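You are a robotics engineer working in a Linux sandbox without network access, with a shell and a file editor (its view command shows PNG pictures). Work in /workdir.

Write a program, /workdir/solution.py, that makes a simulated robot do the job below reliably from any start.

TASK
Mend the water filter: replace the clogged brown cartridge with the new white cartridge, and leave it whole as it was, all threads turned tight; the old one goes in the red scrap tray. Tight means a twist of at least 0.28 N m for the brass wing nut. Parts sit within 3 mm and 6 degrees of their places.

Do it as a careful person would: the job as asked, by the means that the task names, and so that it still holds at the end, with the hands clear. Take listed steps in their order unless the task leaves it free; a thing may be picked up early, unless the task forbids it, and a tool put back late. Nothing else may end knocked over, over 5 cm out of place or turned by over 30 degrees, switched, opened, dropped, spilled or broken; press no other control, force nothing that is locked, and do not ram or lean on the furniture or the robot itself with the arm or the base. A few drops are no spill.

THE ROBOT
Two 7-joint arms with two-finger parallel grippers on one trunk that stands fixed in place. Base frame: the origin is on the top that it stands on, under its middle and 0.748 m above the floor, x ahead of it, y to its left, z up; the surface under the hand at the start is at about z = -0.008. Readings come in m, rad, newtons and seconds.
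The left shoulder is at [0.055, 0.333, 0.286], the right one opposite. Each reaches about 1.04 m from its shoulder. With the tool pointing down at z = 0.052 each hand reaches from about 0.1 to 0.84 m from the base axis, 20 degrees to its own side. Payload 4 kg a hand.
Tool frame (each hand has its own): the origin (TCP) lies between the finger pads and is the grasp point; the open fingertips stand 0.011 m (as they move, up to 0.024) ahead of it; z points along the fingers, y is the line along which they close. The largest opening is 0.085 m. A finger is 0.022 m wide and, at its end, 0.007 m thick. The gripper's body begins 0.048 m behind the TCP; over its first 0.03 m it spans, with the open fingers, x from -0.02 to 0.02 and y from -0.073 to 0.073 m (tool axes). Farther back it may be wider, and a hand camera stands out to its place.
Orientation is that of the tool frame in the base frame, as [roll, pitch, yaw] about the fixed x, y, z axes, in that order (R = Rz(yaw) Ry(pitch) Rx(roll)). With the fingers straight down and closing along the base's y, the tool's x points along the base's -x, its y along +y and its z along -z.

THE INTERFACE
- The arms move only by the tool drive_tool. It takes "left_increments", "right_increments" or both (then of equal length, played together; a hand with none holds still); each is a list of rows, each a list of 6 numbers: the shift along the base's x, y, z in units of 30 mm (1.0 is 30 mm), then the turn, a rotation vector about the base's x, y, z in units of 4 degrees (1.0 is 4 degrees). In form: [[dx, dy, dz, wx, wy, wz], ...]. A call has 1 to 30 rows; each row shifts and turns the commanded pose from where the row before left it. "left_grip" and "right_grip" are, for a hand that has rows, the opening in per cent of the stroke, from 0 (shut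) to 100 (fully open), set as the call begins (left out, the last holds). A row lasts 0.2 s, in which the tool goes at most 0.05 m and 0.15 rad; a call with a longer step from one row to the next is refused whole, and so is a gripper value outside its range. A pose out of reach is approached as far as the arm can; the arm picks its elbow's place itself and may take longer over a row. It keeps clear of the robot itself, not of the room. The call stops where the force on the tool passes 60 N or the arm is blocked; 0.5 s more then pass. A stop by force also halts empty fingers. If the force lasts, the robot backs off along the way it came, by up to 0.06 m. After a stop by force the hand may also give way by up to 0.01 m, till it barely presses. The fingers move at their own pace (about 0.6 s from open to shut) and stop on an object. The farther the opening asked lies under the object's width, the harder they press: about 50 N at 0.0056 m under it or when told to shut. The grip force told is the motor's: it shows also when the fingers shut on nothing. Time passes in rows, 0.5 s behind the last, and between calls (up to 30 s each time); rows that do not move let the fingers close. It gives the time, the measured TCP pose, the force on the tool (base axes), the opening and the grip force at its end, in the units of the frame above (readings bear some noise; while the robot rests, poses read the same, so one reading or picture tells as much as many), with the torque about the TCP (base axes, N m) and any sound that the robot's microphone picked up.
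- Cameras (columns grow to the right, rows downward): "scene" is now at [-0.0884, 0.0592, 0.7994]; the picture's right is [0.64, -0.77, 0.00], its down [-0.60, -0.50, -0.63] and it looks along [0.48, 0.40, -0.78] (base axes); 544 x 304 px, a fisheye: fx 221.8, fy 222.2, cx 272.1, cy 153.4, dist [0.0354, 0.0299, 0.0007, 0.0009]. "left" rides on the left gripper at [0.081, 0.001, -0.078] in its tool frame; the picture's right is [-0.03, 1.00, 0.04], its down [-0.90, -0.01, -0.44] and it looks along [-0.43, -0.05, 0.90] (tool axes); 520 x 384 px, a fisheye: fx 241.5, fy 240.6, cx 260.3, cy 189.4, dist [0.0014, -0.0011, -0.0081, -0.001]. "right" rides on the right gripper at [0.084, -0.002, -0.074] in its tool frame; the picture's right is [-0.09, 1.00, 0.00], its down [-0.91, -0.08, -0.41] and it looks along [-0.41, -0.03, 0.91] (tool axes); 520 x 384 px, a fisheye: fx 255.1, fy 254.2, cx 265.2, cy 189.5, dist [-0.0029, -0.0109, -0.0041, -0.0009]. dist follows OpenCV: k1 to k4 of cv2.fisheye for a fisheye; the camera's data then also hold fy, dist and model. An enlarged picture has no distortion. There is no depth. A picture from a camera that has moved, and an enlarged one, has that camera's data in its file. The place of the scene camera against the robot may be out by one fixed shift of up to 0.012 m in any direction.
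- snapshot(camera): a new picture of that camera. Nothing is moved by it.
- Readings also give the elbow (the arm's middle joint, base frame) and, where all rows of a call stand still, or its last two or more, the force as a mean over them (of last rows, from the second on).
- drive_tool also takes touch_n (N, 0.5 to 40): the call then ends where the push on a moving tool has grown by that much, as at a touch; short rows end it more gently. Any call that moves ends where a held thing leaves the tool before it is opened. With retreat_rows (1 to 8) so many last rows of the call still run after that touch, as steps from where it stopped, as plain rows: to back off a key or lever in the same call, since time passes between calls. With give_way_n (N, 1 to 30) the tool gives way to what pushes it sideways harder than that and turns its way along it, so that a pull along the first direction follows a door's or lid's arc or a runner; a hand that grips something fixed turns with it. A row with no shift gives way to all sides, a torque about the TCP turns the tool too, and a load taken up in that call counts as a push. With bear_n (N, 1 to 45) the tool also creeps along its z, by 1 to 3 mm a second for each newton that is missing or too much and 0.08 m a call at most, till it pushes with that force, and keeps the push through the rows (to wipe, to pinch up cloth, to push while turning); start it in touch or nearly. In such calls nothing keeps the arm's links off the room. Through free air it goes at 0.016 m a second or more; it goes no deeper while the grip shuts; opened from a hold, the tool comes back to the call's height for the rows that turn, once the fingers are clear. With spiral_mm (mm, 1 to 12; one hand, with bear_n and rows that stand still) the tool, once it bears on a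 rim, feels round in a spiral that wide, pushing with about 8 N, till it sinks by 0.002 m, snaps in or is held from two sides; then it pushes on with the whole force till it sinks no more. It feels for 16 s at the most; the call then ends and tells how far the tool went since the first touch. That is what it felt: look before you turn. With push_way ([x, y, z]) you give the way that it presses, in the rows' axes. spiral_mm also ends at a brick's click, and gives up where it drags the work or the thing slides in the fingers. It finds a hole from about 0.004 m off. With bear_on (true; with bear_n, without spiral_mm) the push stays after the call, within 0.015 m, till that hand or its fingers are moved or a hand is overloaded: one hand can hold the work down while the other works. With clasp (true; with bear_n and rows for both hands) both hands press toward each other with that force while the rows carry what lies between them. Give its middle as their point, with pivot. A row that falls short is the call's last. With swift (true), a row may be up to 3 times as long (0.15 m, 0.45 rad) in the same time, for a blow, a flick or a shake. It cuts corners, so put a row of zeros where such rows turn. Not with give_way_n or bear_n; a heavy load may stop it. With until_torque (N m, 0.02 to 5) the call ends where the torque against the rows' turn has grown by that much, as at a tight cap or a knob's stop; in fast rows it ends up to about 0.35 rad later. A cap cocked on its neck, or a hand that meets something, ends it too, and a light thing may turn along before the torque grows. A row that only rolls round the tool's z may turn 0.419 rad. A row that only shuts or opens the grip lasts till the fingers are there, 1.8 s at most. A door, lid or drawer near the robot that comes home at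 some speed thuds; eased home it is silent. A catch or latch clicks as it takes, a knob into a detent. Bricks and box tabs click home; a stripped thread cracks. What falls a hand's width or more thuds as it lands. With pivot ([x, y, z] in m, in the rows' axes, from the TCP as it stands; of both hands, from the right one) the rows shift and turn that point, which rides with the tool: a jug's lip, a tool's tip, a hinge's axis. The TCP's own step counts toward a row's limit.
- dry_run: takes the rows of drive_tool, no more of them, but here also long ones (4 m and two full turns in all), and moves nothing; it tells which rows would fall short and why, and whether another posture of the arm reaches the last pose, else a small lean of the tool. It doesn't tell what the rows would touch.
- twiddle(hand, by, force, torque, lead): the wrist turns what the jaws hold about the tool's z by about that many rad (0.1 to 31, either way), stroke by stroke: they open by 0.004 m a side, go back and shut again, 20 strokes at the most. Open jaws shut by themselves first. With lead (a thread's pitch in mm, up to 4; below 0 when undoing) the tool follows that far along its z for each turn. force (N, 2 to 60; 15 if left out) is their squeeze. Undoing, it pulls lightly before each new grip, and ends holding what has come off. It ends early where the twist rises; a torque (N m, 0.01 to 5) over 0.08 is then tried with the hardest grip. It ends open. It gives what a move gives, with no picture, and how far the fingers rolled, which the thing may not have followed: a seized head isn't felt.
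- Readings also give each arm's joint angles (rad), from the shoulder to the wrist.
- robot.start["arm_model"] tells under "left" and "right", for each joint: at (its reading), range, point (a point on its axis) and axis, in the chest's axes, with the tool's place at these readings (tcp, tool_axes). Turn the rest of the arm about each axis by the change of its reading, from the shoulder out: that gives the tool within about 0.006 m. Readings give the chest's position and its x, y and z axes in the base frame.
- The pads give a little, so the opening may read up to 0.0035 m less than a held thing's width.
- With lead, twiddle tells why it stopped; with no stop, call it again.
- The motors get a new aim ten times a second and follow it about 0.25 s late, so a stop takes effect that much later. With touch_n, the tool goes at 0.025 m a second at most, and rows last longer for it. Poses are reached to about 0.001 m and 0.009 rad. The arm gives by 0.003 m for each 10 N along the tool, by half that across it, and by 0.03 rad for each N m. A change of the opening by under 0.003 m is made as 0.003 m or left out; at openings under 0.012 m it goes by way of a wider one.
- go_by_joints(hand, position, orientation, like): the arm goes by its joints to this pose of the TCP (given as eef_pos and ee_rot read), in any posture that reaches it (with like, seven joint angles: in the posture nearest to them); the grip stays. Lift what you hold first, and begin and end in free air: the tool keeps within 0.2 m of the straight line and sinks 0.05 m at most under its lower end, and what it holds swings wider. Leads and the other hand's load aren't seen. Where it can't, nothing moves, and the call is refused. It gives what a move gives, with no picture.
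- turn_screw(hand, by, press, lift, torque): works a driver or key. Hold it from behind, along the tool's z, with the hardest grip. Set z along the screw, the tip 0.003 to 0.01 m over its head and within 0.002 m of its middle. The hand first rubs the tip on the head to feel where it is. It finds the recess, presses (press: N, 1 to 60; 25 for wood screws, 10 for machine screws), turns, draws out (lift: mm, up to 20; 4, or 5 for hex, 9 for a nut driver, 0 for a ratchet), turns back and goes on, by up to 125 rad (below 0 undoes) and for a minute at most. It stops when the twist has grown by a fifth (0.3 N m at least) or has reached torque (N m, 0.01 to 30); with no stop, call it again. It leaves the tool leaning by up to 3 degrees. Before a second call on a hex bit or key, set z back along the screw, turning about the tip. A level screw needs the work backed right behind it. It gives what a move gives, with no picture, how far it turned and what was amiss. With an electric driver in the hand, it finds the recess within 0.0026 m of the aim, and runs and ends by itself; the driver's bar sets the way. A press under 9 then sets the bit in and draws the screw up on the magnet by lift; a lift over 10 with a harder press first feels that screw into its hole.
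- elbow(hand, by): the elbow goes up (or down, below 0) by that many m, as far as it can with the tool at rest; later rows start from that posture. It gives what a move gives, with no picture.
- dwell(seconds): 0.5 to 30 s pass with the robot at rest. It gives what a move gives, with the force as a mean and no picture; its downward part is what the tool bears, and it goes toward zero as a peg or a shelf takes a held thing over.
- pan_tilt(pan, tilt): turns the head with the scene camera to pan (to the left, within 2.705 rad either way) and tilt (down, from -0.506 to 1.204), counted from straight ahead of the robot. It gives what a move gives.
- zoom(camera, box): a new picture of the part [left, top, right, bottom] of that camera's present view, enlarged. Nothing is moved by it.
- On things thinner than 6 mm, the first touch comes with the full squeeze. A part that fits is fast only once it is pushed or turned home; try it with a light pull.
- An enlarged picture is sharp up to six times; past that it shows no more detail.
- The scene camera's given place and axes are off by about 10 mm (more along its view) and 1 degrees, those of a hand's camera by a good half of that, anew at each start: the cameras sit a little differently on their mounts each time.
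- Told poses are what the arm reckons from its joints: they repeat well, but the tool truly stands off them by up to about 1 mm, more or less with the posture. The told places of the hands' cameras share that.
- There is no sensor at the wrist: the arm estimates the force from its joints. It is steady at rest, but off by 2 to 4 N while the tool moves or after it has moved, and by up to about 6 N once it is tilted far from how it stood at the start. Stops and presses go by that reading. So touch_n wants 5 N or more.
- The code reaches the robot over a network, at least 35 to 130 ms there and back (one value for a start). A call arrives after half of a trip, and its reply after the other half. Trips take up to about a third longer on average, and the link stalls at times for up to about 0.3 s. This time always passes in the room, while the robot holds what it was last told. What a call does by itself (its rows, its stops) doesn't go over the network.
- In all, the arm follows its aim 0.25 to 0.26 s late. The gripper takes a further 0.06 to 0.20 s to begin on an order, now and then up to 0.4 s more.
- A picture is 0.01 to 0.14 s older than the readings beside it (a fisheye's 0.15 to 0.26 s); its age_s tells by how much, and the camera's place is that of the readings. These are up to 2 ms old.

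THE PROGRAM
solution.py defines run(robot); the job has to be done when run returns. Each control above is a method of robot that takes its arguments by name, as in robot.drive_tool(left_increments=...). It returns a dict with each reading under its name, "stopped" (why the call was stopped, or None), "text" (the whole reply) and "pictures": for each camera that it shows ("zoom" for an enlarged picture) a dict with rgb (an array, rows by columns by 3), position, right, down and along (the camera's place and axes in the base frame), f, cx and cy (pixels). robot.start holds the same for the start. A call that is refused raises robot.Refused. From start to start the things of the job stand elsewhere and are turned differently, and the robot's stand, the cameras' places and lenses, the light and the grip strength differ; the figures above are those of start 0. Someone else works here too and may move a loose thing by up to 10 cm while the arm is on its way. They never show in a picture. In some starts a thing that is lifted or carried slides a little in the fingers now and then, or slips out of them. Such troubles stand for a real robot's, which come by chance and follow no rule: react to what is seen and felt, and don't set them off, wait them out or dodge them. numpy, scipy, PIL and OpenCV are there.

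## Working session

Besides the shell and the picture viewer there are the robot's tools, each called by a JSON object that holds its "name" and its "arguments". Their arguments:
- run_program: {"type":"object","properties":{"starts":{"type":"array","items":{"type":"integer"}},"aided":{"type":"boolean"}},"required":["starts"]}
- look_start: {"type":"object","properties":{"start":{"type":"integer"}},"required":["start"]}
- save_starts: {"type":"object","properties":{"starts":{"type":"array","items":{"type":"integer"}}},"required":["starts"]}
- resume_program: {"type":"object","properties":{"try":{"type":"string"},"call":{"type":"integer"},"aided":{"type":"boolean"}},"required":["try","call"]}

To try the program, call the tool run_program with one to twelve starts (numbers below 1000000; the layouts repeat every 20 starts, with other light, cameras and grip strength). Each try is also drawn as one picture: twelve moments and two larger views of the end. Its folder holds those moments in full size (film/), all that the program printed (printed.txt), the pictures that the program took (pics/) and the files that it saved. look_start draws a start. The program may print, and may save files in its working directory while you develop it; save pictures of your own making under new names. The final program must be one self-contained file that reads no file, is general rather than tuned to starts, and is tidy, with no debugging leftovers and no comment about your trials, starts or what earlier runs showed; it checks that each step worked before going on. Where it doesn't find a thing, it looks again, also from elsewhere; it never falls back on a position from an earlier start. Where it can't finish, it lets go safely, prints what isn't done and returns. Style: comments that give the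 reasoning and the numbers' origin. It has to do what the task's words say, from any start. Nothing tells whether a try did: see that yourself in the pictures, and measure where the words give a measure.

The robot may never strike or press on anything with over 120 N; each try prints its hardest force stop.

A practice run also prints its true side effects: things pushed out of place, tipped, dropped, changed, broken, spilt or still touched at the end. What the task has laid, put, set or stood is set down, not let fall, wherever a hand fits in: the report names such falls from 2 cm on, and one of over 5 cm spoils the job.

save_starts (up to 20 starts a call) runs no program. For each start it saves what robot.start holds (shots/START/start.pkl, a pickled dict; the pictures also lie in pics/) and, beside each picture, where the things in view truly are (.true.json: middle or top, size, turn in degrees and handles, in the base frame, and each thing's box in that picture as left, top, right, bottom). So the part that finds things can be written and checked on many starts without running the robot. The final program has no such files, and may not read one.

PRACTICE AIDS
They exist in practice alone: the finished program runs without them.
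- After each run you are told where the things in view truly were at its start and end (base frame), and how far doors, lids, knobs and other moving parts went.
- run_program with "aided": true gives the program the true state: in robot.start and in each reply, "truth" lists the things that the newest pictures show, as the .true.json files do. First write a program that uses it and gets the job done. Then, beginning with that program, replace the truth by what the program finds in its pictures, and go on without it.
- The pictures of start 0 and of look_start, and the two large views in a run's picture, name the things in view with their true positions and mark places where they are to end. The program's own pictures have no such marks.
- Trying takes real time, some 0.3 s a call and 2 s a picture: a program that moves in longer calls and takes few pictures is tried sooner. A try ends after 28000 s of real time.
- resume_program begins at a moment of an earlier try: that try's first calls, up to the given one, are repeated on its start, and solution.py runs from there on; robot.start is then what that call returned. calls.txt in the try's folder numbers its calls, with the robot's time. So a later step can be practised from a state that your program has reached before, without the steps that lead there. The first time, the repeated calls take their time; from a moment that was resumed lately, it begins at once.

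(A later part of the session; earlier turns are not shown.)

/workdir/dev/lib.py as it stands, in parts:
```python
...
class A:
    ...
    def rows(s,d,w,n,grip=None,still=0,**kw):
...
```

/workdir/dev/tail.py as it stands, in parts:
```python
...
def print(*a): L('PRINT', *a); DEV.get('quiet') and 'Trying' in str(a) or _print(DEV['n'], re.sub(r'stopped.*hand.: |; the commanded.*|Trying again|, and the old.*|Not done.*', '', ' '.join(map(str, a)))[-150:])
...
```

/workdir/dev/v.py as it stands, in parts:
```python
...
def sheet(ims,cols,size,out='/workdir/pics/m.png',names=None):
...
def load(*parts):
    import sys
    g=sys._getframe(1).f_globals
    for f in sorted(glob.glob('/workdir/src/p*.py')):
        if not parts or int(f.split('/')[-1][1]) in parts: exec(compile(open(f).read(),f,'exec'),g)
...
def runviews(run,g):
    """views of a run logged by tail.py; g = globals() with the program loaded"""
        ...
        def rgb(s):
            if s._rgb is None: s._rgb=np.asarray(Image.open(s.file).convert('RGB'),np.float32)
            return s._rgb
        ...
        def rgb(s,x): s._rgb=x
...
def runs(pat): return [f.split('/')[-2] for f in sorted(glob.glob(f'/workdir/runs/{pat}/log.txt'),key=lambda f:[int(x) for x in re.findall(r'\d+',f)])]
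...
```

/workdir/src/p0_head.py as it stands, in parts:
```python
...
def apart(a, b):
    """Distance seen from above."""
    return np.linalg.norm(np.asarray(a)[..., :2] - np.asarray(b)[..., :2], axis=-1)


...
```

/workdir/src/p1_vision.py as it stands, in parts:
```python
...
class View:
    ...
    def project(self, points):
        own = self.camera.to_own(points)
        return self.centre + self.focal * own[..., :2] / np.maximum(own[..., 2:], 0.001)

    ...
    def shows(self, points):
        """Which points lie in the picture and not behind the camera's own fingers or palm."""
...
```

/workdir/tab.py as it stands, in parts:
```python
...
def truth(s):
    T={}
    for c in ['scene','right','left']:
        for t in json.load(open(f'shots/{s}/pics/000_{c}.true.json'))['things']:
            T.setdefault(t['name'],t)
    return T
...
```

```bash
cd /workdir && sed -n 1,330p src/p5_job.py
```

```text
# ---------------------------------------------------------------- the job

PITCH = 0.00125  # of the M8 rod
THREAD_START = 0.005  # under the rod's tip, which is plain
TIGHT = 0.6  # N m: the 0.28 asked for, and twice the 0.15 that a reading may be off
# The hub grips best 22.5 degrees off the wings. With the hand that far ahead in
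# the way that it turns, the wings bear on the fingers as soon as the hub slips.
LEAD = math.pi / 8
PLAY = 0.034  # the open fingers stand this much wider than the part, out of the camera's way
TRIES = 12  # for each step

Stance = namedtuple("Stance", "cost arm pose")
# The part in the hand, its pose in the tool frame and the width between the fingers.
Hold = namedtuple("Hold", "part pose width")


def cheapest(stances):
    return min((stance.cost for stance in stances), default=100)


class Job:
    def __init__(self, robot):
        self.robot = robot
        self.arms = [Arm(robot, side) for side in ("left", "right")]
        self.arm = None  # the one at work; the other waits, raised
        self.hold = None
        self.tried = []  # the stances for a grasp that have failed in this step
        self.facing = bearing(sum(arm.tool.p for arm in self.arms))  # the hands start over the work
        self.scene = scene = Scene([arm.shoulder for arm in self.arms])
        self.steps = [(scene.nut, TABLE), (scene.dome, TABLE), (scene.cap, TABLE), (scene.old, TRAY),
                      (scene.new, FILTER), (scene.cap, FILTER), (scene.dome, FILTER), (scene.nut, FILTER)]

    # ------------------------------------------------------------ getting about

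    def rate(self, arm, poses, extra=0.0, skip=None, up_to=0.0):
        """Stances for those of the poses that the arm reaches, also straight up to a height."""
        posts, stances = self.scene.posts(arm, skip), []
        for pose in poses:
            low, high = arm.posture(pose), arm.posture(pose._replace(p=at(pose.p, max(up_to, pose.p[2]))))
            if not (low and high):
                continue
            middles, radii = arm.balls(pose)
            gaps = (np.hypot(np.maximum(apart(middles[:, None], posts) - posts[:, 2], 0),
                             np.maximum(middles[:, 2:] - posts[:, 3], 0)) - radii[:, None]).min(axis=0)
            squeeze = max(0.008 - gaps[posts[:, 3] > LOW].min(), 0)
            # First of all, tall things are to be missed by 8 mm. Next comes room, up to 35 mm,
            # and last a wrist and an elbow near the middle of their ranges.
            cost = (1000 * squeeze + 150 * max(0.035 - gaps.min(), 0)
                    + 0.3 * abs(low[6]) + 0.5 * abs(low[4]) + 2 * max(0.5 - low[5], 0) + 2 * max(0.9 - high[3], 0))
            cost += 6 * sum(arm is failed.arm and apart(pose.p, failed.pose.p) < 0.03
                            and np.linalg.norm(turn_between(pose.R, failed.pose.R)) < 0.4 for failed in self.tried)
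            stances.append(Stance(cost + extra, arm, pose))
        return stances

    def stances_at(self, arm, part, place, poses, extra=0.0):
        """The same for taking or leaving a part: on the filter, the hand has to lift it over the rod."""
        clear = self.scene.rod_top + 0.012 if place == FILTER else self.scene.table + 0.06
        return self.rate(arm, poses, extra, FILTER if place == FILTER else part, clear + part.grip_height)

    def height_over(self, top):
        """The TCP's height at which the fingers, or what they hold, pass 3 cm over something."""
        return top + 0.03 + (self.hold.part.grip_height if self.hold else 0.045)

    def rise(self, top):
        high = self.arm.raised(self.arm.aim, self.height_over(top))
        if high.p[2] > self.arm.aim.p[2] + 0.002:
            self.arm.move(high)

    def travel(self, stances):
        """Up, and over everything to a place above the best stance that the robot finds a way to.
        Returns that stance, or None."""
        scene = self.scene
        for stance in sorted(stances, key=lambda stance: stance.cost):
            arm = self.use(stance.arm)
            over_wall = any(apart(scene.walls, pose.p).min() < 0.05 for pose in arm.way_to(stance.pose))
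            top = WALL_TOP if over_wall else scene.rod_top
            self.rise(top)
            if arm.swing(arm.raised(stance.pose, self.height_over(top))):
                if not (arm.calibrated or self.hold):
                    arm.calibrate()
                return stance
        return None

    def raise_arm(self, arm):
        """Upright over its base, out of the way of the other arm and of the head's view."""
        if not arm.swing(Pose(arm.shoulder + 0.4 * heading(self.facing) + 0.5 * UP, pointing(self.facing, 0.85))):
            raise Mishap(f"the {arm.side} arm finds no way up")

    def use(self, arm):
        if self.arm and arm is not self.arm:
            self.rise(self.scene.rod_top)
            self.raise_arm(self.arm)
        self.arm = arm
        return arm

    # ------------------------------------------------------------ looking

    def hover(self, place):
        """Bring a hand camera over a place, 28 cm up. Tells whether one gets there.

        The hand stays short of the place, by more if it leans or is full, so as not to hide it."""
        stances = []
        for arm in [self.arm] if self.hold else self.arms:
            for lean in [max(self.leaving_lean(), 0)] if self.hold else [0, 0.5]:
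                short = (0.09 if self.hold else 0.04) + 0.13 * lean
                poses = [pose.shifted(-short * heading(pose.yaw))
                         for pose in arm.all_round(at(place, self.scene.table + 0.28), lean)]
                stances += self.rate(arm, poses, 4 * (arm is not self.arm) + 4 * lean)
        return self.travel(stances) is not None

    def overlook(self, place):
        return self.arm.look(at(place, self.scene.table + 0.03), 0.17)

    def search(self, place):
        """Wide views of a place and then of the table round it, each with the place that it shows."""
        for lookout in self.scene.lookouts(place):
            if self.hover(lookout):
                yield self.overlook(lookout), lookout

    def survey(self):
        """Find the filter, the tray and the new cartridge: roughly with the head, then with a hand."""
        scene, lens = self.scene, self.robot.start["pictures"]["scene"]
        for arm in sorted(self.arms, key=lambda arm: -arm.tool.p[2]):
            self.raise_arm(arm)
        for pan, tilt in ((0, 1.0), (0.6, 0.9), (-0.6, 0.9)):
            self.use(None)
            self.robot.pan_tilt(pan=self.facing + pan, tilt=tilt)
            self.robot.dwell(seconds=0.5)
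            wide = enlarge(self.robot, "scene", lens, UP, 1.0)
            sightings = [(place, enlarge(self.robot, "scene", lens, wide.camera.to_own(place), 0.36))
                         for place in filter_sightings(wide)]
            for place, near in sightings:
                scene.base, scene.tray = Pose(place), tray_outline(wide, place, 0.5)
                pose, share = best(recognise(CARTRIDGE, scene.base, near, 0.36, slack(0.01, size=0.05)))
                scene.new.pose = pose if share > 0.75 else None  # from this far, other things fit better too
                scene.map_table(wide)
                if self.measure_filter():
                    if scene.tray is None:
                        self.find_tray()
                    if scene.new.place == ASTRAY:
                        self.hunt(scene.new)
                    scene.map_table(wide)
                    return
        raise Mishap("the filter is nowhere to be seen")

    def measure_filter(self):
        """With a hand camera from three sides: the filter's axis, height and size, and how the nut sits.
        Tells whether it is there."""
        scene = self.scene
        if not self.hover(scene.base.p):
            return False
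        # A smaller filter is also a lower one; that settles how far off it is in a single view.
        arm, guesses = self.arm, [Pose(at(scene.base.p, 0.18 * size - 0.006), scale=size)
                                  for size in np.linspace(0.88, 1.12, 7)]
        view = arm.look(guesses[3].p, 0.07)
        knob, share = best(finding for guess in guesses for finding in
                           recognise(KNOB_WITH_HUB, guess, view, 0.06, slack(0.005, 0.002, size=0.02)))
        above = Pose(knob.p + 0.075 * UP, pointing(bearing(knob.p - arm.shoulder)))
        if share < 0.45 or not arm.posture(above) or not arm.swing(above):
            return False
        views = []
        for angle in (1.4, -2.8, 1.4):
            arm.spin(angle)
            views.append(arm.look(knob.p, 0.045))
        guesses = [Pose(view.eye + stretch * (knob.p - view.eye), scale=stretch * knob.scale)
                   for stretch in np.linspace(0.92, 1.08, 9)]
        knob, _ = best(fit(KNOB_WITH_HUB, guess, views, slack(0.01, 0.01, size=0.05), (20, 12, 8, 5, 3, 2))
                       for guess in guesses)
        knob, _ = fit(KNOB_TOP, knob, views, slack(0.01, 0.01, size=0.05))  # the nut may sit short of tight
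        nut, _ = best(recognise(NUT, knob.shifted(0.001 * UP), views[-1], 0.003))
        nut, share = fit(NUT, nut, views, slack(0.002, 0.002, yaw=0.1))
        if share < 0.45:
            return False
        scene.nut.pose = nut
        scene.base = knob.shifted(-scene.nut.size("seat") * UP)
        for part in (scene.dome, scene.cap, scene.old):
            part.pose = scene.seat(part)
        scene.new.place = TABLE if scene.new.pose else ASTRAY
        scene.new.pose = scene.base._replace(p=at((scene.new.pose or scene.base).p, scene.table))
        return True

    def find_tray(self):
        scene = self.scene
        for view, place in self.search(scene.base.p if scene.tray is None else scene.tray_floor):
            tray = tray_outline(view, place, 0.25)
            if tray is not None:
                scene.tray = tray
                return
        raise Mishap("the tray is nowhere to be seen")

    def find(self, part):
        """Look for a part that is neither in the hand nor known to be on the filter."""
        if part.place == TABLE and self.hover(part.middle()):
            view = self.overlook(part.middle())
            self.scene.update(view, part)
            if self.scene.spot(part, view):
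                return
        self.hunt(part)

    def hunt(self, part):
        """Look for a part that has gone astray: on the rod if it was last over it, then all over the table."""
        scene, last, part.place = self.scene, part.middle(), ASTRAY
        if apart(last, scene.base.p) < 0.02 and self.inspect(part, [scene.seat(part)]):
            return
        for view, place in self.search(last):
            scene.update(view)
            for pose in islice(scene.sightings(part, view, place, part.ways_to_rest(), LIKELY), 3):
                foot = at(part.middle(pose), scene.table)
                if self.inspect(part, [part.resting(foot, way) for way in [pose.R, *part.ways_to_rest()]]):
                    return
        raise Mishap(f"the {part.name} is nowhere to be seen")

    def inspect(self, part, guesses):
        """Measure a part that may rest any way and on anything. Tells whether it is there.

        One view leaves its height and tilt in doubt, so two are taken, from the side away from the filter."""
        scene, middle, views = self.scene, part.middle(guesses[0]), []
        for side in (1, -1):
            if self.hover(middle + 0.09 * heading(bearing(middle - scene.base.p) + side)):
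                views.append(self.arm.look(middle, part.size("height") / 2 + 0.04))
        if not views:
            return False
        likely = ranked(finding for guess in guesses
                        for finding in recognise(part.shape, guess, views[0], 0.02, count=2))
        rays = [(pose, views[0].eye - part.middle(pose)) for pose in likely[:8]]
        pose, share = best(fit(part.shape, pose.shifted(ray * lift / ray[2]), views,
                               slack(0.005, 0.005, 0.15, 0.15), (12, 8, 5, 3, 2, 1.5))
                           for pose, ray in rays for lift in (0, 0.007, 0.014, 0.021))
        if share < LIKELY or part.bottom(pose) < scene.table - 0.006:
            return False
        part.pose = pose
        part.place = FILTER if apart(part.middle(), scene.base.p) < 0.015 and not part.fallen else TABLE
        return True

    def sight(self, part):
        """Measure a part closely from where the hand is."""
        view = self.arm.look(at(part.middle(), part.top), part.radius + 0.025)
        freedom = slack(0.005, 0.003, 0.05 * (part.pose.tilt > 0.001))
        pose, share = best(recognise(part.shape, part.pose, view, 0.015, freedom))
        if share < LIKELY:
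            raise Mishap(f"the {part.name} is not where it should be")
        part.pose = pose

    def check_hold(self):
        """Measure how the part sits in the hand: between flat pads it can slide, and swivel about the tool's y."""
        arm, (part, held, _) = self.arm, self.hold
        part.pose = arm.tool.carry(held)
        view = arm.look_at_hand(at(part.middle(), part.top), part.radius + 0.025, Pose(np.zeros(3)))
        freedom = np.array([0.003, 0.0005, 0.003, 0, 0.1, 0.3 * (part is self.scene.nut)])
        pads = Pose(0.015 * UP)
        guesses = [Pose(pads.p - sag * held.R[:, 2], turn([0, swivel, 0])).carry(pads.relate(held))
                   for swivel in np.linspace(-0.4, 0.4, 11) for sag in (0, 0.004, 0.008)]
        pose, share = best(fit(part.shape, guess, [view], freedom, (12, 8, 5, 3, 2, 1.5)) for guess in guesses)
        if share > LIKELY:
            self.hold = self.hold._replace(pose=pose)
        return share > LIKELY

    # ------------------------------------------------------------ taking

    def grasp(self, part, stances, rescue=False):
        """Come down over the part, correct the stance by a close look, close the fingers on it and lift it."""
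        stance = self.travel(stances)
        if stance is None:
            raise Mishap(f"no hand gets to the {part.name}")
        self.tried.append(stance)
        arm, before, width = self.arm, part.pose, part.size("girth" if rescue else "grip")
        arm.grip(width + PLAY)
        if arm.lower(part.top + 0.035):
            raise Mishap(f"something is in the way to the {part.name}")
        self.sight(part)
        pose = Pose(part.pose.to_base(before.to_own(stance.pose.p)),
                    turn(turn_between(before.R, part.pose.R) * UP) @ stance.pose.R)
        arm.move(pose._replace(p=at(pose.p, arm.aim.p[2])))
        arm.grip(width + 0.014)
        if arm.lower(pose.p[2] + 0.012 * rescue):
            raise Mishap(f"something is in the way to the {part.name}")
        # A thin part that lies needs the fingertips right down, so they feel for the table.
        if rescue and arm.lower(pose.p[2], 6, 0.002):
            arm.move(arm.aim.shifted(0.0015 * UP))
        self.close_on(part, width, rescue)
        self.tried.clear()
        self.hold = Hold(part, squared(arm.aim.relate(part.pose)), arm.width)
        if part is self.scene.nut and part.place == FILTER:
            self.unscrew()
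        part.place = IN_HAND
        arm.move(arm.aim.shifted(0.03 * UP), 0.005)

    def close_on(self, part, width, rescue=False):
        """The pads give by up to 3.5 mm; in a rescue, the part may also turn its narrow side to them."""
        self.arm.grip(0)
        if not (0.002 if rescue else width - 0.0035) < self.arm.width < width + 0.003:
            raise Mishap(f"the fingers did not close on the {part.name} as they should")

    def standing_stances(self, part, goal):
        """For picking up a standing part with an arm and a lean that suit both its place and its goal."""
        scene, stances = self.scene, []
        point = part.pose.p + part.grip_height * part.pose.R[:, 2]
        for arm in self.arms:
            for rank, lean in enumerate(part.leans):
                poses, extra = arm.all_round(point, lean), 2 * rank + (arm is not self.arm)
                if part is scene.nut:
                    wings = part.pose.yaw + (LEAD if part.place == FILTER else -LEAD)
                    poses = [Pose(point, pointing(yaw)) for yaw in (wings, wings + math.pi)]
                if goal != TABLE:
                    foot = scene.seat(part).p if goal == FILTER else scene.tray_floor
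                    there = arm.all_round(foot + part.grip_height * UP, lean)
                    extra += cheapest(self.stances_at(arm, part, goal, there))
                stances += self.stances_at(arm, part, part.place, poses, extra)
        return stances

    def rescuing_stances(self, part):
        """For picking up a part that has fallen over or into a corner, by its waist.

        The hand leans one way for that, so that the part stands when it leans the other way.
        Without room to lean the part is only carried to a free place; a small one may then be taken askew."""
        readings = [part.pose]
        if part.shape is CARTRIDGE:  # its ends are alike
            readings.append(Pose(2 * part.middle() - part.pose.p, part.pose.R * [1, -1, -1], part.pose.scale))
        # The waist is held 8 mm from the fingertips, which keeps them off the table when the part stands.
        back = Pose((0.008 - fingertip(part.size("girth"))) * UP)
        small, stances = part.size("height") < 0.03, []
        turns = np.linspace(0, 2 * math.pi, 12 if small else 2, endpoint=False)
        for reading, askew, lean in product(readings, turns, np.linspace(*LEANS, 13)):
            waist, axis = reading.to_base(part.lengths["waist"] / 1000 * UP), reading.R[:, 2]
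            pose = Pose(waist, pointing(bearing(axis) + askew, lean)).carry(back)
            axis = axis @ pose.R
            if axis[2] > -0.1 and not small:  # the hand would come through the part
                continue
```

```bash
cd /workdir && sed -n 331,800p src/p5_job.py; cat dev/tail.py; cat dev/drop.py; cat dev/ed.py; cat dev/lg.sh
```

```text
            # Leans near the middle of their range are safest; a part left lying has to be taken once more.
            extra = (lean - 0.3) ** 2 + (lean_of(axis) - 0.3) ** 2
            if part.standing_lean(axis) is None:
                extra = 10 + abs(lean)
            extra += 10 * math.sqrt(abs(axis[1]))
            for arm in self.arms:
                stances += self.stances_at(arm, part, TABLE, [pose], extra + (arm is not self.arm))
        return stances

    # ------------------------------------------------------------ leaving

    def leaving_lean(self):
        """The lean at which the held part will stand; if there is none, it is left as it hangs."""
        lean = self.hold.part.standing_lean(self.hold.pose.R[:, 2])
        return lean_of(self.arm.aim.R[2]) if lean is None else lean

    def bring(self, place, spots):
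        """Carry the part to above one of these spots for its foot, each given with its flaw. Returns that spot."""
        arm, part, stances = self.arm, self.hold.part, []
        for foot, flaw in spots:
            poses = arm.all_round(foot + part.grip_height * UP, self.leaving_lean())
            stances += self.stances_at(arm, part, place, poses, 100 * flaw)
        stance = self.travel(stances)
        if stance is None:
            raise Mishap(f"the {arm.side} arm finds no way to put the {part.name} {place}")
        return stance.pose.p - part.grip_height * UP

    def line_up(self, place):
        """Hold the part as it is to be left, with its lowest point at this place.
        Returns the TCP's height above that point."""
        arm, (part, held, _) = self.arm, self.hold
        orientation = pointing(arm.aim.yaw, self.leaving_lean())
        arm.move(Pose(part.resting(place, orientation @ held.R).p - orientation @ held.p, orientation), 0.01)
        return arm.aim.p[2] - place[2]

    def let_go(self, place):
        """Open, lift off and see that the part stands."""
        arm, (part, held, width) = self.arm, self.hold
        part.pose, part.place, self.hold = arm.tool.carry(held), place, None
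        if part.fallen:
            part.place = ASTRAY
        else:
            part.pose = part.resting(at(part.middle(), part.bottom()), turn(part.pose.yaw * UP))
        arm.grip(width + PLAY)
        arm.move(arm.aim._replace(p=at(arm.aim.p, part.top + 0.035)), 0.01)
        if part.place != ASTRAY:
            self.sight(part)

    def set_down(self, goal):
        """Carry the part to the tray or a free place, and lower it till it is felt to land."""
        arm, scene, part = self.arm, self.scene, self.hold.part
        if goal == TRAY:
            self.find_tray()
            foot = self.bring(TRAY, [(scene.tray_floor, 0)])
        else:
            foot = self.bring(TABLE, scene.parking_spots(arm))
            if scene.update(self.overlook(foot)):
                foot = self.bring(TABLE, scene.parking_spots(arm))
        doubt = 0.008 if self.check_hold() else 0.025  # of how far down the part hangs
        if not arm.lower(foot[2] + part.grip_height + 0.05):
            down = foot[2] + self.line_up(foot + 0.04 * UP)
            landed = arm.lower(down + 0.005) or arm.lower(down - doubt - 0.004, 6, 0.002)
            if landed and arm.tool.p[2] < down + doubt:
                return self.let_go(goal)
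        scene.bare = scene.bare[apart(scene.bare, foot) > 0.06]
        raise Mishap(f"the {part.name} found no footing")

    def scrap(self):
        """Stand the held part in the tray, and see that nobody has moved the tray away meanwhile."""
        part = self.hold.part
        self.set_down(TRAY)
        self.find_tray()
        if not self.scene.in_tray(part):
            raise Mishap(f"the {part.name} is not in the tray")

    def fit_on(self):
        """Slide the held part over the rod and down to its seat."""
        arm, scene, part = self.arm, self.scene, self.hold.part
        seat = self.bring(FILTER, [(scene.seat(part).p, 0)])
        rest = scene.rod_top - THREAD_START if part is scene.nut else seat[2]
        # It is lined up 8 mm over the rod's tip; the dome once more where the tip nears its hole.
        for entry in sorted({0, part.size("entry")}):
            if entry and arm.lower(arm.aim.p[2] - entry + 0.004):
                raise Mishap(f"the {part.name} caught on something")
            if not self.check_hold() or part is scene.nut and not self.holds_squarely():
                raise Mishap(f"the {part.name} sits badly in the fingers")
            hang = self.line_up(at(seat, scene.rod_top - entry + 0.008))
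        for _ in range(2):
            if not arm.lower(rest + hang + 0.004, 10, 0.003):
                arm.lower(rest + hang - 0.008, 10, 0.002)
            if arm.tool.p[2] - hang < rest + 0.0015:
                break
            arm.drive(rows=5, bear_n=12, spiral_mm=4)
            arm.aim = arm.tool
        else:
            raise Mishap(f"the {part.name} does not go down")
        part.place = FILTER
        if part is scene.nut:
            self.screw_down(seat[2] + hang)
        self.let_go(FILTER)
        if abs(part.pose.p[2] - seat[2]) > 0.0025:
            raise Mishap(f"the {part.name} is not on its seat")

    # ------------------------------------------------------------ the thread

    def holds_squarely(self):
        """Whether the nut's axis is near enough to the tool's for the hand to turn it."""
        return self.hold.pose.tilt > math.pi - 0.04 and apart(self.hold.pose.p, (0, 0)) < 0.0015

    def regrip(self, angle):
        """Open past the wings, go back by half a turn and take the hub again."""
        self.arm.grip(0.05)
        self.arm.spin(angle)
        self.close_on(self.scene.nut, self.scene.nut.size("grip"))

    def nut_is_free(self):
        """Pull by 4 mm: a free nut follows, while on its thread it holds the arm back with about 12 N."""
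        arm, before = self.arm, self.arm.aim.p[2]
        arm.drive(0.004 * UP, rows=2)
        free = arm.tool.p[2] - before > 0.0032
        if not free:
            arm.drive(-0.004 * UP, rows=2)
        return free

    def unscrew(self):
        """In strokes of half a turn, as the elbow swings wide in longer ones. The thread has about 7 turns."""
        arm = self.arm
        for _ in range(24):
            stroke = max(math.pi / 2 - arm.twist(arm.aim), 0.2)
            arm.spin(stroke, PITCH * stroke / (2 * math.pi))
            if self.nut_is_free():
                return
            self.regrip(-math.pi)
        raise Mishap("the wing nut does not come off")

    def nut_is_tight(self):
        """Turn on in small steps and read the twist at rest, against what the open hand reads.

        A seated nut takes 1.5 N m more for each radian, so a step adds less than 0.1 N m."""
        arm, nut = self.arm, self.scene.nut
        arm.grip(0.05)
        idle = arm.read("torque")[2]
        self.close_on(nut, nut.size("grip"))
        for _ in range(12):
            arm.spin(-0.05)
            if arm.read("torque")[2] - idle > TIGHT:
                return True
        return False

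    def screw_down(self, seated):
        arm = self.arm
        for _ in range(30):
            if arm.twist(arm.aim) < 0.2 - math.pi / 2:
                self.regrip(math.pi)
            stroke = math.pi / 2 + arm.twist(arm.aim)
            sink = min(PITCH * stroke / (2 * math.pi), max(arm.aim.p[2] - seated, 0))
            if arm.spin(-stroke, -sink, until_torque=0.4) and self.nut_is_tight():
                return
        raise Mishap("the wing nut does not get tight")

    # ------------------------------------------------------------ all in order

    def recover(self, part):
        """After a mishap: keep what is still carried; else open and rise, and trust nothing about the part."""
        arm = self.arm
        arm.drive()
        if part.place == IN_HAND and arm.width > max(self.hold.width - 0.004, 0.0015):
            return
        if self.hold:
            part.pose = arm.tool.carry(self.hold.pose)
        part.place, self.hold = ASTRAY, None
        arm.grip(max(arm.width + 0.01, part.size("grip") + 0.02))
        self.rise(self.scene.rod_top)

    def may_stay(self, part, goal):
        """Whether a part that was found loose happens to be as well off as this step would leave it."""
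        if goal == TRAY:
            return self.scene.in_tray(part)
        return goal == TABLE and part.pose.tilt < 0.1 and self.scene.room(part.middle(), self.arm, part) > 0.08

    def attempt(self, part, goal):
        """One try at a step. A part that is still in the hand after a mishap,
        or can't be taken as it rests, is only stood on a free place."""
        if self.hold:
            return self.set_down(TABLE)
        if part.place != FILTER:
            self.find(part)
            if self.may_stay(part, goal):
                part.place = goal
                return
            rescues = self.rescuing_stances(part)
            if part.fallen or cheapest(self.standing_stances(part, TABLE)) > cheapest(rescues) + 15:
                self.grasp(part, rescues, rescue=True)
                return self.set_down(TABLE)
        self.grasp(part, self.standing_stances(part, goal))
        if goal == FILTER:
            self.fit_on()
        elif goal == TRAY:
            self.scrap()
        else:
            self.set_down(TABLE)

    def move(self, part, goal):
        """Do a step, in as many tries as it takes."""
        self.tried, troubled = [], False
        for _ in range(TRIES):
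            try:
                if troubled:
                    self.recover(part)
                troubled = False
                self.attempt(part, goal)
                if part.place == goal:
                    return
            except Mishap as mishap:
                print(f"Trying again: {mishap}")
                troubled = True
        raise Mishap(f"the {part.name} could not be put {goal}")

    def work(self):
        self.survey()
        while self.steps:
            self.move(*self.steps[0])
            self.steps.pop(0)

    def withdraw(self):
        """Leave with empty, raised hands. A part that can't be carried to a free place is lowered where it is."""
        with suppress(Mishap):
            if self.hold:
                self.recover(self.hold.part)
            if self.hold:
                self.set_down(TABLE)
        with suppress(Mishap):
            if self.hold:
                self.arm.lower(self.scene.table)
                self.let_go(ASTRAY)
        with suppress(Mishap):
            self.use(None)


def run(robot):
    job = Job(robot)
    try:
        job.work()
        print("The filter is mended, and the old cartridge is in the tray.")
    except (Mishap, robot.Refused) as reason:
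        print(f"Giving up: {reason}")
        print("Not done: " + ", ".join(f"{part.name} {goal}" for part, goal in job.steps))
    job.withdraw()


# ======================= dev logging (not in the final program)
import re, pickle, traceback, sys, time, functools
np.set_printoptions(precision=4, suppress=True, linewidth=200)
_real_run = run
DEV = dict(views=[], lines=[], truth={}, n=0, job=None, clock=0)
NAMES = {'old cartridge': 'clogged brown cartridge', 'new cartridge': 'white cartridge', 'cap': 'black sealing cap', 'dome': 'clear filter dome', 'wing nut': 'brass wing nut'}
def L(*a): DEV['lines'].append(f"{DEV['n']:4d} {DEV['clock']:6.1f} " + ' '.join(str(x) for x in a))
def stack():
    f = sys._getframe(2); o = []
    while f:
        if f.f_code.co_name not in ('run', 'work', 'attempt', 'travel', 'bring_x', 'move_x', 'go_by_joints', 'w', 'call', '<genexpr>', '<listcomp>', 'drive', '<module>') and f.f_globals is globals(): o.append(f.f_code.co_name)
        f = f.f_back
    return '/'.join(o[::-1])
class Spy:
    def __init__(s, r):
        s.r = r; s.start = r.start; s.Refused = r.Refused; s.note(r.start)
    def note(s, rep):
        for t in rep.get('truth', []):
            o = DEV['truth'].get(t['name']); DEV['truth'][t['name']] = t; j = DEV['job']
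            if o and 'centre' in t and j and not (j.hold and NAMES[j.hold.part.name] == t['name']) and np.linalg.norm(np.subtract(t['centre'], o['centre'])) > .004:
                L('   MOVED', t['name'], o['centre'], '->', t['centre'], 'tilt', t.get('tilt'))
    def __getattr__(s, name):
        def call(**kw):
            try: rep = getattr(s.r, name)(**kw)
            except s.r.Refused as e: L('REFUSED', stack(), kw.get('hand'), np.round(kw.get('position', 0), 3), np.round(kw.get('like', 0), 1), str(e)[:30]); raise
            DEV['n'] += 1; DEV['clock'] = rep.get('clock', DEV['clock']); s.note(rep)
            h = kw.get('hand') or ('left' if 'left_increments' in kw else 'right' if 'right_increments' in kw else None)
            if h and h + '_eef_pos' in rep:
                ex = [l for l in rep['text'].split('\n') if not l.startswith(('left_', 'right_', 'chest', 'head', 'clock', 'left joints', 'right joints'))]
                ex = ' '.join(ex).replace("the commanded pose now lies on the row's line, as far along as the tool got", '').replace('the force on the tool changed by as much as was asked', 'TOUCH')
                j = DEV['job']; t = j and j.hold and DEV['truth'].get(NAMES[j.hold.part.name]); tt = ''
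                if t:
                    R = Rotation.from_euler('xyz', rep[h + '_ee_rot']).as_matrix()
                    tt = f"held{np.round((np.array(t['centre']) - rep[h + '_eef_pos']) @ R * 1000).astype(int)} tilt{t.get('tilt')} yaw{round(wrap(t['yaw'] - math.degrees(bearing(R[:, 0])), 180))}"
                L(stack(), h[0], np.round(np.array(rep[h + '_eef_pos']) * 1000, 1), 'F', np.round(rep[h + '_ft_force']).astype(int), 'T', rep[h + '_torque'][2], 'w', round(rep[h + '_gripper_width'] * 1000, 1), 'q', np.round(rep[h + '_joint angles'], 1), tt, ex, rep['stopped'] or '')
            return rep
        return call
def wrap_fn(name, after, owner=None):
    f = getattr(owner, name) if owner else globals()[name]
    def w(*a, **k):
        r = f(*a, **k); after(r, *a, **k); return r
    setattr(owner, name, w) if owner else globals().__setitem__(name, w)
def shape_name(sh): return ([k for k, v in globals().items() if v is sh] or ['?'])[0]
def on_view(v, *a, **k):
    j = DEV['job']; v.dev = dict(n=DEV['n'], where=stack(), truth=dict(DEV['truth']), held=j.hold and j.hold.part.name, fits=[], parts={p.name: (p.place, p.pose and tuple(p.pose)) for p in j.scene.parts}); DEV['views'].append(v)
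wrap_fn('enlarge', on_view)
LAST = {}
def note(r, shape, guess, views):
    if r[0] is None: return L('   FIT', stack().split('/')[-1], 'nothing')
    for v in views: v.dev['fits'].append((shape_name(shape), tuple(r[0]), r[1], tuple(guess)))
    L('   FIT', '/'.join([x for x in stack().split('/') if x not in ('note', 'on_best', 'on_fit')][-2:]), shape_name(shape), np.round(r[0].p * 1000, 1), 'tilt', round(math.degrees(r[0].tilt), 1), 's', round(r[0].scale, 3), 'share', round(r[1], 2))
def on_fit(r, shape, guess, views, *a, **k):
    LAST['a'] = (shape, guess, views)
    f = sys._getframe(2).f_code.co_name
    if f == 'measure_filter' or f == 'calibrate' and len(views) > 1: note(r, *LAST['a'])
def on_best(r, *a):
    if sys._getframe(2).f_code.co_name not in ('recognise', 'calibrate'): note(r, *LAST['a'])
wrap_fn('fit', on_fit); wrap_fn('best', on_best)
def on_inspect(r, j, part, guesses):
    t = DEV['truth'][NAMES[part.name]]
    L('   INSPECT', r, part.name, part.place, 'guess', np.round(part.middle(guesses[0]) * 1000), 'err', np.round((part.middle() - t['centre']) * 1000), 'tilt', round(math.degrees(part.pose.tilt)), 'true', t['centre'], t.get('tilt'))
wrap_fn('inspect', on_inspect, Job)
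def on_travel(r, j, stances):
    if not r or 'hover' not in stack(): L('   STANCE', len(stances), r and (round(float(r.cost), 1), r.arm.side, 'lean', round(lean_of(r.pose.R[2]), 2), 'twist', round(r.arm.twist(r.pose), 2)))
wrap_fn('travel', on_travel, Job)
wrap_fn('__init__', lambda r, j, *a: DEV.update(job=j), Job)
_print = print
def print(*a): L('PRINT', *a); DEV.get('quiet') and 'Trying' in str(a) or _print(DEV['n'], re.sub(r'stopped.*hand.: |; the commanded.*|Trying again|, and the old.*|Not done.*', '', ' '.join(map(str, a)))[-150:])
def run(robot):
    try: _real_run(Spy(robot))
    except Exception: L(traceback.format_exc()); print(traceback.format_exc()[-150:])
    _print('end', DEV['n'], DEV['clock'])
    open('log.txt', 'w').write('\n'.join(DEV['lines']) + '\n')
    j = DEV['job'].scene
    pickle.dump(dict(views=[dict(v.dev, focal=v.focal, centre=v.centre, camera=tuple(v.camera), tool=v.tool and tuple(v.tool), width=v.width) for v in DEV['views']],
                     base=j.base and tuple(j.base), tray=j.tray, walls=j.walls, bare=j.bare, truth=DEV['truth']), open('log.pkl', 'wb'))
# fault injection (dev only): let each part fall once per step somewhere on its way
DEV['quiet'] = True
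_bring, _move = Job.bring, Job.move
def move_x(j, part, goal):
    DEV['drops'] = DROPS.get((part.name, goal), 1); n = DEV['n']
    if 'rng' not in DEV: DEV['rng'] = np.random.default_rng(int(abs(j.arms[0].mount.p[0]) * 1e7) + SEED)
    try: _move(j, part, goal)
    finally: L('STEP', part.name, goal, 'calls', DEV['n'] - n)
def bring_x(j, place, spots):
    spots = list(spots)
    if DEV['drops']:
        DEV['drops'] -= 1; g = DEV['rng']; arm = j.arm; part = j.hold.part
        a = j.scene.base.p if place == TRAY else arm.aim.p
        p = at(a + g.uniform(0, 1) * (spots[0][0] - a), j.height_over(j.scene.rod_top))
        if j.travel(j.rate(arm, arm.all_round(p, j.leaving_lean() + g.uniform(-.5, .5)))):
            arm.grip(arm.width + .02); arm.grip(0); arm.look(at(p, 0), .17)
            t = DEV['truth'][NAMES[part.name]]; L('DROP', part.name, 'from', np.round(p, 3), 'to', t['centre'], 'tilt', t.get('tilt'), 'r', round(float(apart(t['centre'], j.scene.base.p)), 3))
            raise Mishap('injected')
    return _bring(j, place, spots)
Job.bring, Job.move = bring_x, move_x
DROPS = {}; SEED = 0
def sub(f,a,b):
    import glob
    f=glob.glob(f'/workdir/src/p{f}*.py')[0] if isinstance(f,int) else f
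    s=open(f).read(); assert s.count(a)==1,(f,a,s.count(a)); open(f,'w').write(s.replace(a,b))
def between(f,a,b,new):
    import glob
    f=glob.glob(f'/workdir/src/p{f}*.py')[0] if isinstance(f,int) else f
    s=open(f).read(); assert s.count(a)==1,(a,s.count(a)); i=s.index(a); j=s.index(b,i) if b else len(s); open(f,'w').write(s[:i]+new+s[j:])
#!/bin/bash
# lg.sh run from to [grep]
awk -v a=$2 -v b=$3 '$1+0>=a && $1+0<=b && $1 ~ /^[0-9]+$/' /workdir/runs/$1/log.txt | grep -E "${4:-.}" | sed -E 's/move\///; s/ +/ /g; s/\[ /[/g; s/ \]/]/g; s/(stopped in row [0-9]+) \((left|right) hand\)(: [^;]*);.*/\1\3/; s/^ ?([0-9]+) [0-9.]+/\1/' | if [ -z "$Q" ]; then sed -E 's/ q \[[^]]*\]//'; else cat; fi | cut -c1-190
```

```bash
cd /workdir && cat dev/gather.py dev/cases.py dev/tumble.py dev/v.py; ls runs | tail -12
```

```text
# dev only: drop every part once and photograph where it ends
DEV['quiet'] = True
def work(j):
    j.survey(); s = j.scene
    g = np.random.default_rng(int(abs(j.arms[0].mount.p[0]) * 1e7))
    for part in s.parts:
        try:
            if part.place != FILTER:
                j.hover(part.middle()); assert s.spot(part, j.overlook(part.middle()))
            j.grasp(part, j.standing_stances(part, TABLE)); arm = j.arm
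            b = s.tray_floor if part is s.old else arm.aim.p if part is s.new else next(s.parking_spots(arm))[0]
            p = at(s.base.p + (.03 + .9 * g.uniform(0, 1) ** 2) * (b - s.base.p), j.height_over(s.rod_top))
            j.travel(j.rate(arm, arm.all_round(p, j.leaving_lean() + g.uniform(-.15, .15))))
            arm.grip(arm.width + .02); arm.drive(rows=10); arm.look(at(p, 0), .17)
            j.hold = None; part.place = ASTRAY
            j.hover(p); j.overlook(p).dev.update(case=part.name, place=p)
            t = DEV['truth'][NAMES[part.name]]; L('DROP', part.name, 'from r', round(float(apart(p, s.base.p)), 3), 'to', t['centre'], 'tilt', t.get('tilt'), 'r', round(float(apart(t['centre'], s.base.p)), 3), 'ran', round(float(apart(t['centre'], p)), 3))
            m = np.array(t['centre']) + g.normal(0, .005, 3)
            for side in (1, -1):
                if j.hover(m + 0.09 * heading(bearing(m - s.base.p) + side)):
                    j.arm.look(m, part.size("height") / 2 + 0.04).dev.update(case=part.name, place=m)
            if part is s.dome and apart(m, s.base.p) < .04: break
        except (Mishap, AssertionError) as e: L('PRINT', e); break
Job.work = work
from v import *
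import time,sys,copy
load()
NAMES = {'old cartridge': 'clogged brown cartridge', 'new cartridge': 'white cartridge', 'cap': 'black sealing cap', 'dome': 'clear filter dome', 'wing nut': 'brass wing nut'}
def cases(pat=''):
    for run in runs('021*'):
        L,vs=runviews(run,globals()); cs={}
        for v in vs:
            if hasattr(v,'case'): cs.setdefault(v.case,[]).append(v)
        for k,c in cs.items():
            tag=run[-2:]+' '+k
            if len(c)<2 or not re.search(pat,tag): continue
            j,s,v,_=job_at(run,c[0].n,globals()); part=[p for p in s.parts if p.name==k][0]
            yield tag,j,s,part,c[0],c[1:],c[-1].truth[NAMES[k]],c[1].place
    for run,n,m in (('020_start6',184,[.719,.106,.038]),('020_start6',233,[.717,.062,.038]),('020_start13',190,[.362,.184,.111])):
        tag=f'{run[9:]}n{n} dome'
        if not re.search(pat,tag): continue
        j,s,v,vs=job_at(run,n,globals()); k=vs.index(v)
        yield tag,j,s,s.dome,None,vs[k-1:k+1],v.truth[NAMES['dome']],np.array(m)
from cases import *
for tag,j,s,part,wide,views,t,m in cases(sys.argv[1]):
    t0=time.time(); p,sh=locate(part,m,views,part.diagonal/5)
    o=f"{tag:17s} {sh:.2f} {[round(fit(part.shape,p,[v],slack(.001,.001,.03,.03))[1],2) for v in views]} err {np.round((part.middle(p)-t['centre'])*1000).astype(int)} tilt {round(math.degrees(p.tilt))}/{t['tilt']} {time.time()-t0:.0f}s"
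    if wide is not None:
        t0=time.time(); d=np.abs(np.subtract(t['centre'],wide.place)[:2]).max()
        S=list(s.sightings(part,wide,at(wide.place,s.table),part.ways_to_rest(),.45))
        o+=f" | {'IN ' if d<.13 else 'out'} "+' '.join(('*' if apart(part.middle(q),t['centre'])<.02 else '')+'%.2f'%fit(part.shape,q,[wide],slack(.002,.002))[1] for q in S[:5])+f' {time.time()-t0:.0f}s'
    if tag=='28 wing nut':
        p,sh=locate(part,part.middle(s.seat(part)),views,.04); print(sh,part.middle(p)-t['centre'])
    print(o,flush=True)
import pickle,glob,re,numpy as np,cv2
from PIL import Image, ImageDraw
np.set_printoptions(precision=4,suppress=True,linewidth=200)
def logs(pat):
    fs=sorted(glob.glob(f'/workdir/runs/{pat}/log.pkl'),key=lambda f:[int(x) for x in re.findall(r'\d+',f)])
    for f in fs: yield f.split('/')[-2],pickle.load(open(f,'rb'))
def sheet(ims,cols,size,out='/workdir/pics/m.png',names=None):
    o=[]
    for i,a in enumerate(ims):
        im=Image.fromarray(np.ascontiguousarray(a)).convert('RGB'); k=size/im.size[0]; im=im.resize((size,int(im.size[1]*k)),Image.LANCZOS)
        if names: ImageDraw.Draw(im).text((3,3),str(names[i]),fill=(255,0,255))
        o.append(im)
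    h=max(i.size[1] for i in o); M=Image.new('RGB',(cols*size,-(-len(o)//cols)*h))
    for i,im in enumerate(o): M.paste(im,((i%cols)*size,(i//cols)*h))
    M.save(out)
def load(*parts):
    import sys
    g=sys._getframe(1).f_globals
    for f in sorted(glob.glob('/workdir/src/p*.py')):
        if not parts or int(f.split('/')[-1][1]) in parts: exec(compile(open(f).read(),f,'exec'),g)
def draw(view,items,crop=None,k=2):
    im=cv2.resize(np.clip(view.rgb,0,255).astype(np.uint8),None,fx=k,fy=k,interpolation=cv2.INTER_CUBIC); allp=[]
    for P in items:
        uv=(view.project(P)+.5)*k-.5; allp.append(uv)
        for u in uv:
            if np.abs(u).max()<1e4: cv2.circle(im,(int(u[0]*16),int(u[1]*16)),16,(0,255,0),-1,cv2.LINE_AA,4)
    if crop and len(np.vstack(allp)):
        a=np.vstack(allp); c=(a.min(0)+a.max(0))/2; h=int(min((a.max(0)-a.min(0)).max()/2*crop+4,im.shape[0]//2)); c=np.clip(c,h,im.shape[0]-h).astype(int)
        im=im[c[1]-h:c[1]+h,c[0]-h:c[0]+h]
    return im
def vis(shape,pose,view): return pose.to_base(shape.visible_edges(pose,view)[0])
def runviews(run,g):
    """views of a run logged by tail.py; g = globals() with the program loaded"""
    L=pickle.load(open(f'/workdir/runs/{run}/log.pkl','rb')); out=[]
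    class Lazy(g['View']):
        def __init__(s): pass
        @property
        def rgb(s):
            if s._rgb is None: s._rgb=np.asarray(Image.open(s.file).convert('RGB'),np.float32)
            return s._rgb
        @rgb.setter
        def rgb(s,x): s._rgb=x
        @__import__('functools').cached_property
        def edges(s): return g['edge_directions'](s.rgb)
    for d,f in zip(L['views'],sorted(glob.glob(f'/workdir/runs/{run}/pics/*_zoom.png'),key=lambda f:int(f.split('/')[-1].split('_')[0]))):
        v=Lazy(); v.file=f; v._rgb=None; v.__dict__.update(d); v.camera=g['Pose'](*d['camera']); v.tool=d['tool'] and g['Pose'](*d['tool']); v.run=run; out.append(v)
    return L,out
def runs(pat): return [f.split('/')[-2] for f in sorted(glob.glob(f'/workdir/runs/{pat}/log.txt'),key=lambda f:[int(x) for x in re.findall(r'\d+',f)])]
def job_at(run,n,g):
    """a Job as it stood at view n of a run"""
    class R: pass
    r=R(); r.start=pickle.load(open(f'/workdir/shots/{int(run.split("start")[1])%20}/start.pkl','rb'))
    j=g['Job'](r); L,vs=runviews(run,g); s=j.scene; P=g['Pose']
    s.base=P(*L['base']); s.tray=L['tray']; s.walls=L['walls']; s.bare=L['bare']
    v=[v for v in vs if v.n==n][0]
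    for p in s.parts: p.place,p.pose=v.parts[p.name][0],P(*v.parts[p.name][1])
    return j,s,v,vs
021_start20
021_start22
021_start23
021_start24
021_start25
021_start27
021_start28
021_start30
021_start32
021_start35
021_start36
021_start37
```

```bash
cd /workdir/dev && export OMP_NUM_THREADS=1 OPENBLAS_NUM_THREADS=1 && cat > col.py <<'E'
from v import *
load()
ims=[];names=[];rows=[]
for run in runs('021*')+runs('019*'):
    L,vs=runviews(run,globals()); k=0
    for v in vs:
        if 'overlook' not in v.where: continue
        for nm in ('clogged brown cartridge','white cartridge'):
            t=v.truth.get(nm)
            if not t: continue
            c=np.array(t['centre'])
            if apart(c,L['base'][0])<.05 or c[2]>.07 or not v.shows(c) or apart(c,v.eye)>.25: continue
            u=v.project(c).astype(int); h=60
            if min(u)<h or max(u)>v.rgb.shape[0]-h: continue
            if (run,nm) in rows: continue
            rows.append((run,nm))
            ims.append(v.rgb[u[1]-h:u[1]+h,u[0]-h:u[0]+h].astype(np.uint8)); names.append(run[-3:]+nm[:5])
print(len(ims), v.rgb.shape)
sheet(ims[:32],8,150,names=names)
E
python col.py
```

```text
18 (520, 520, 3)
```

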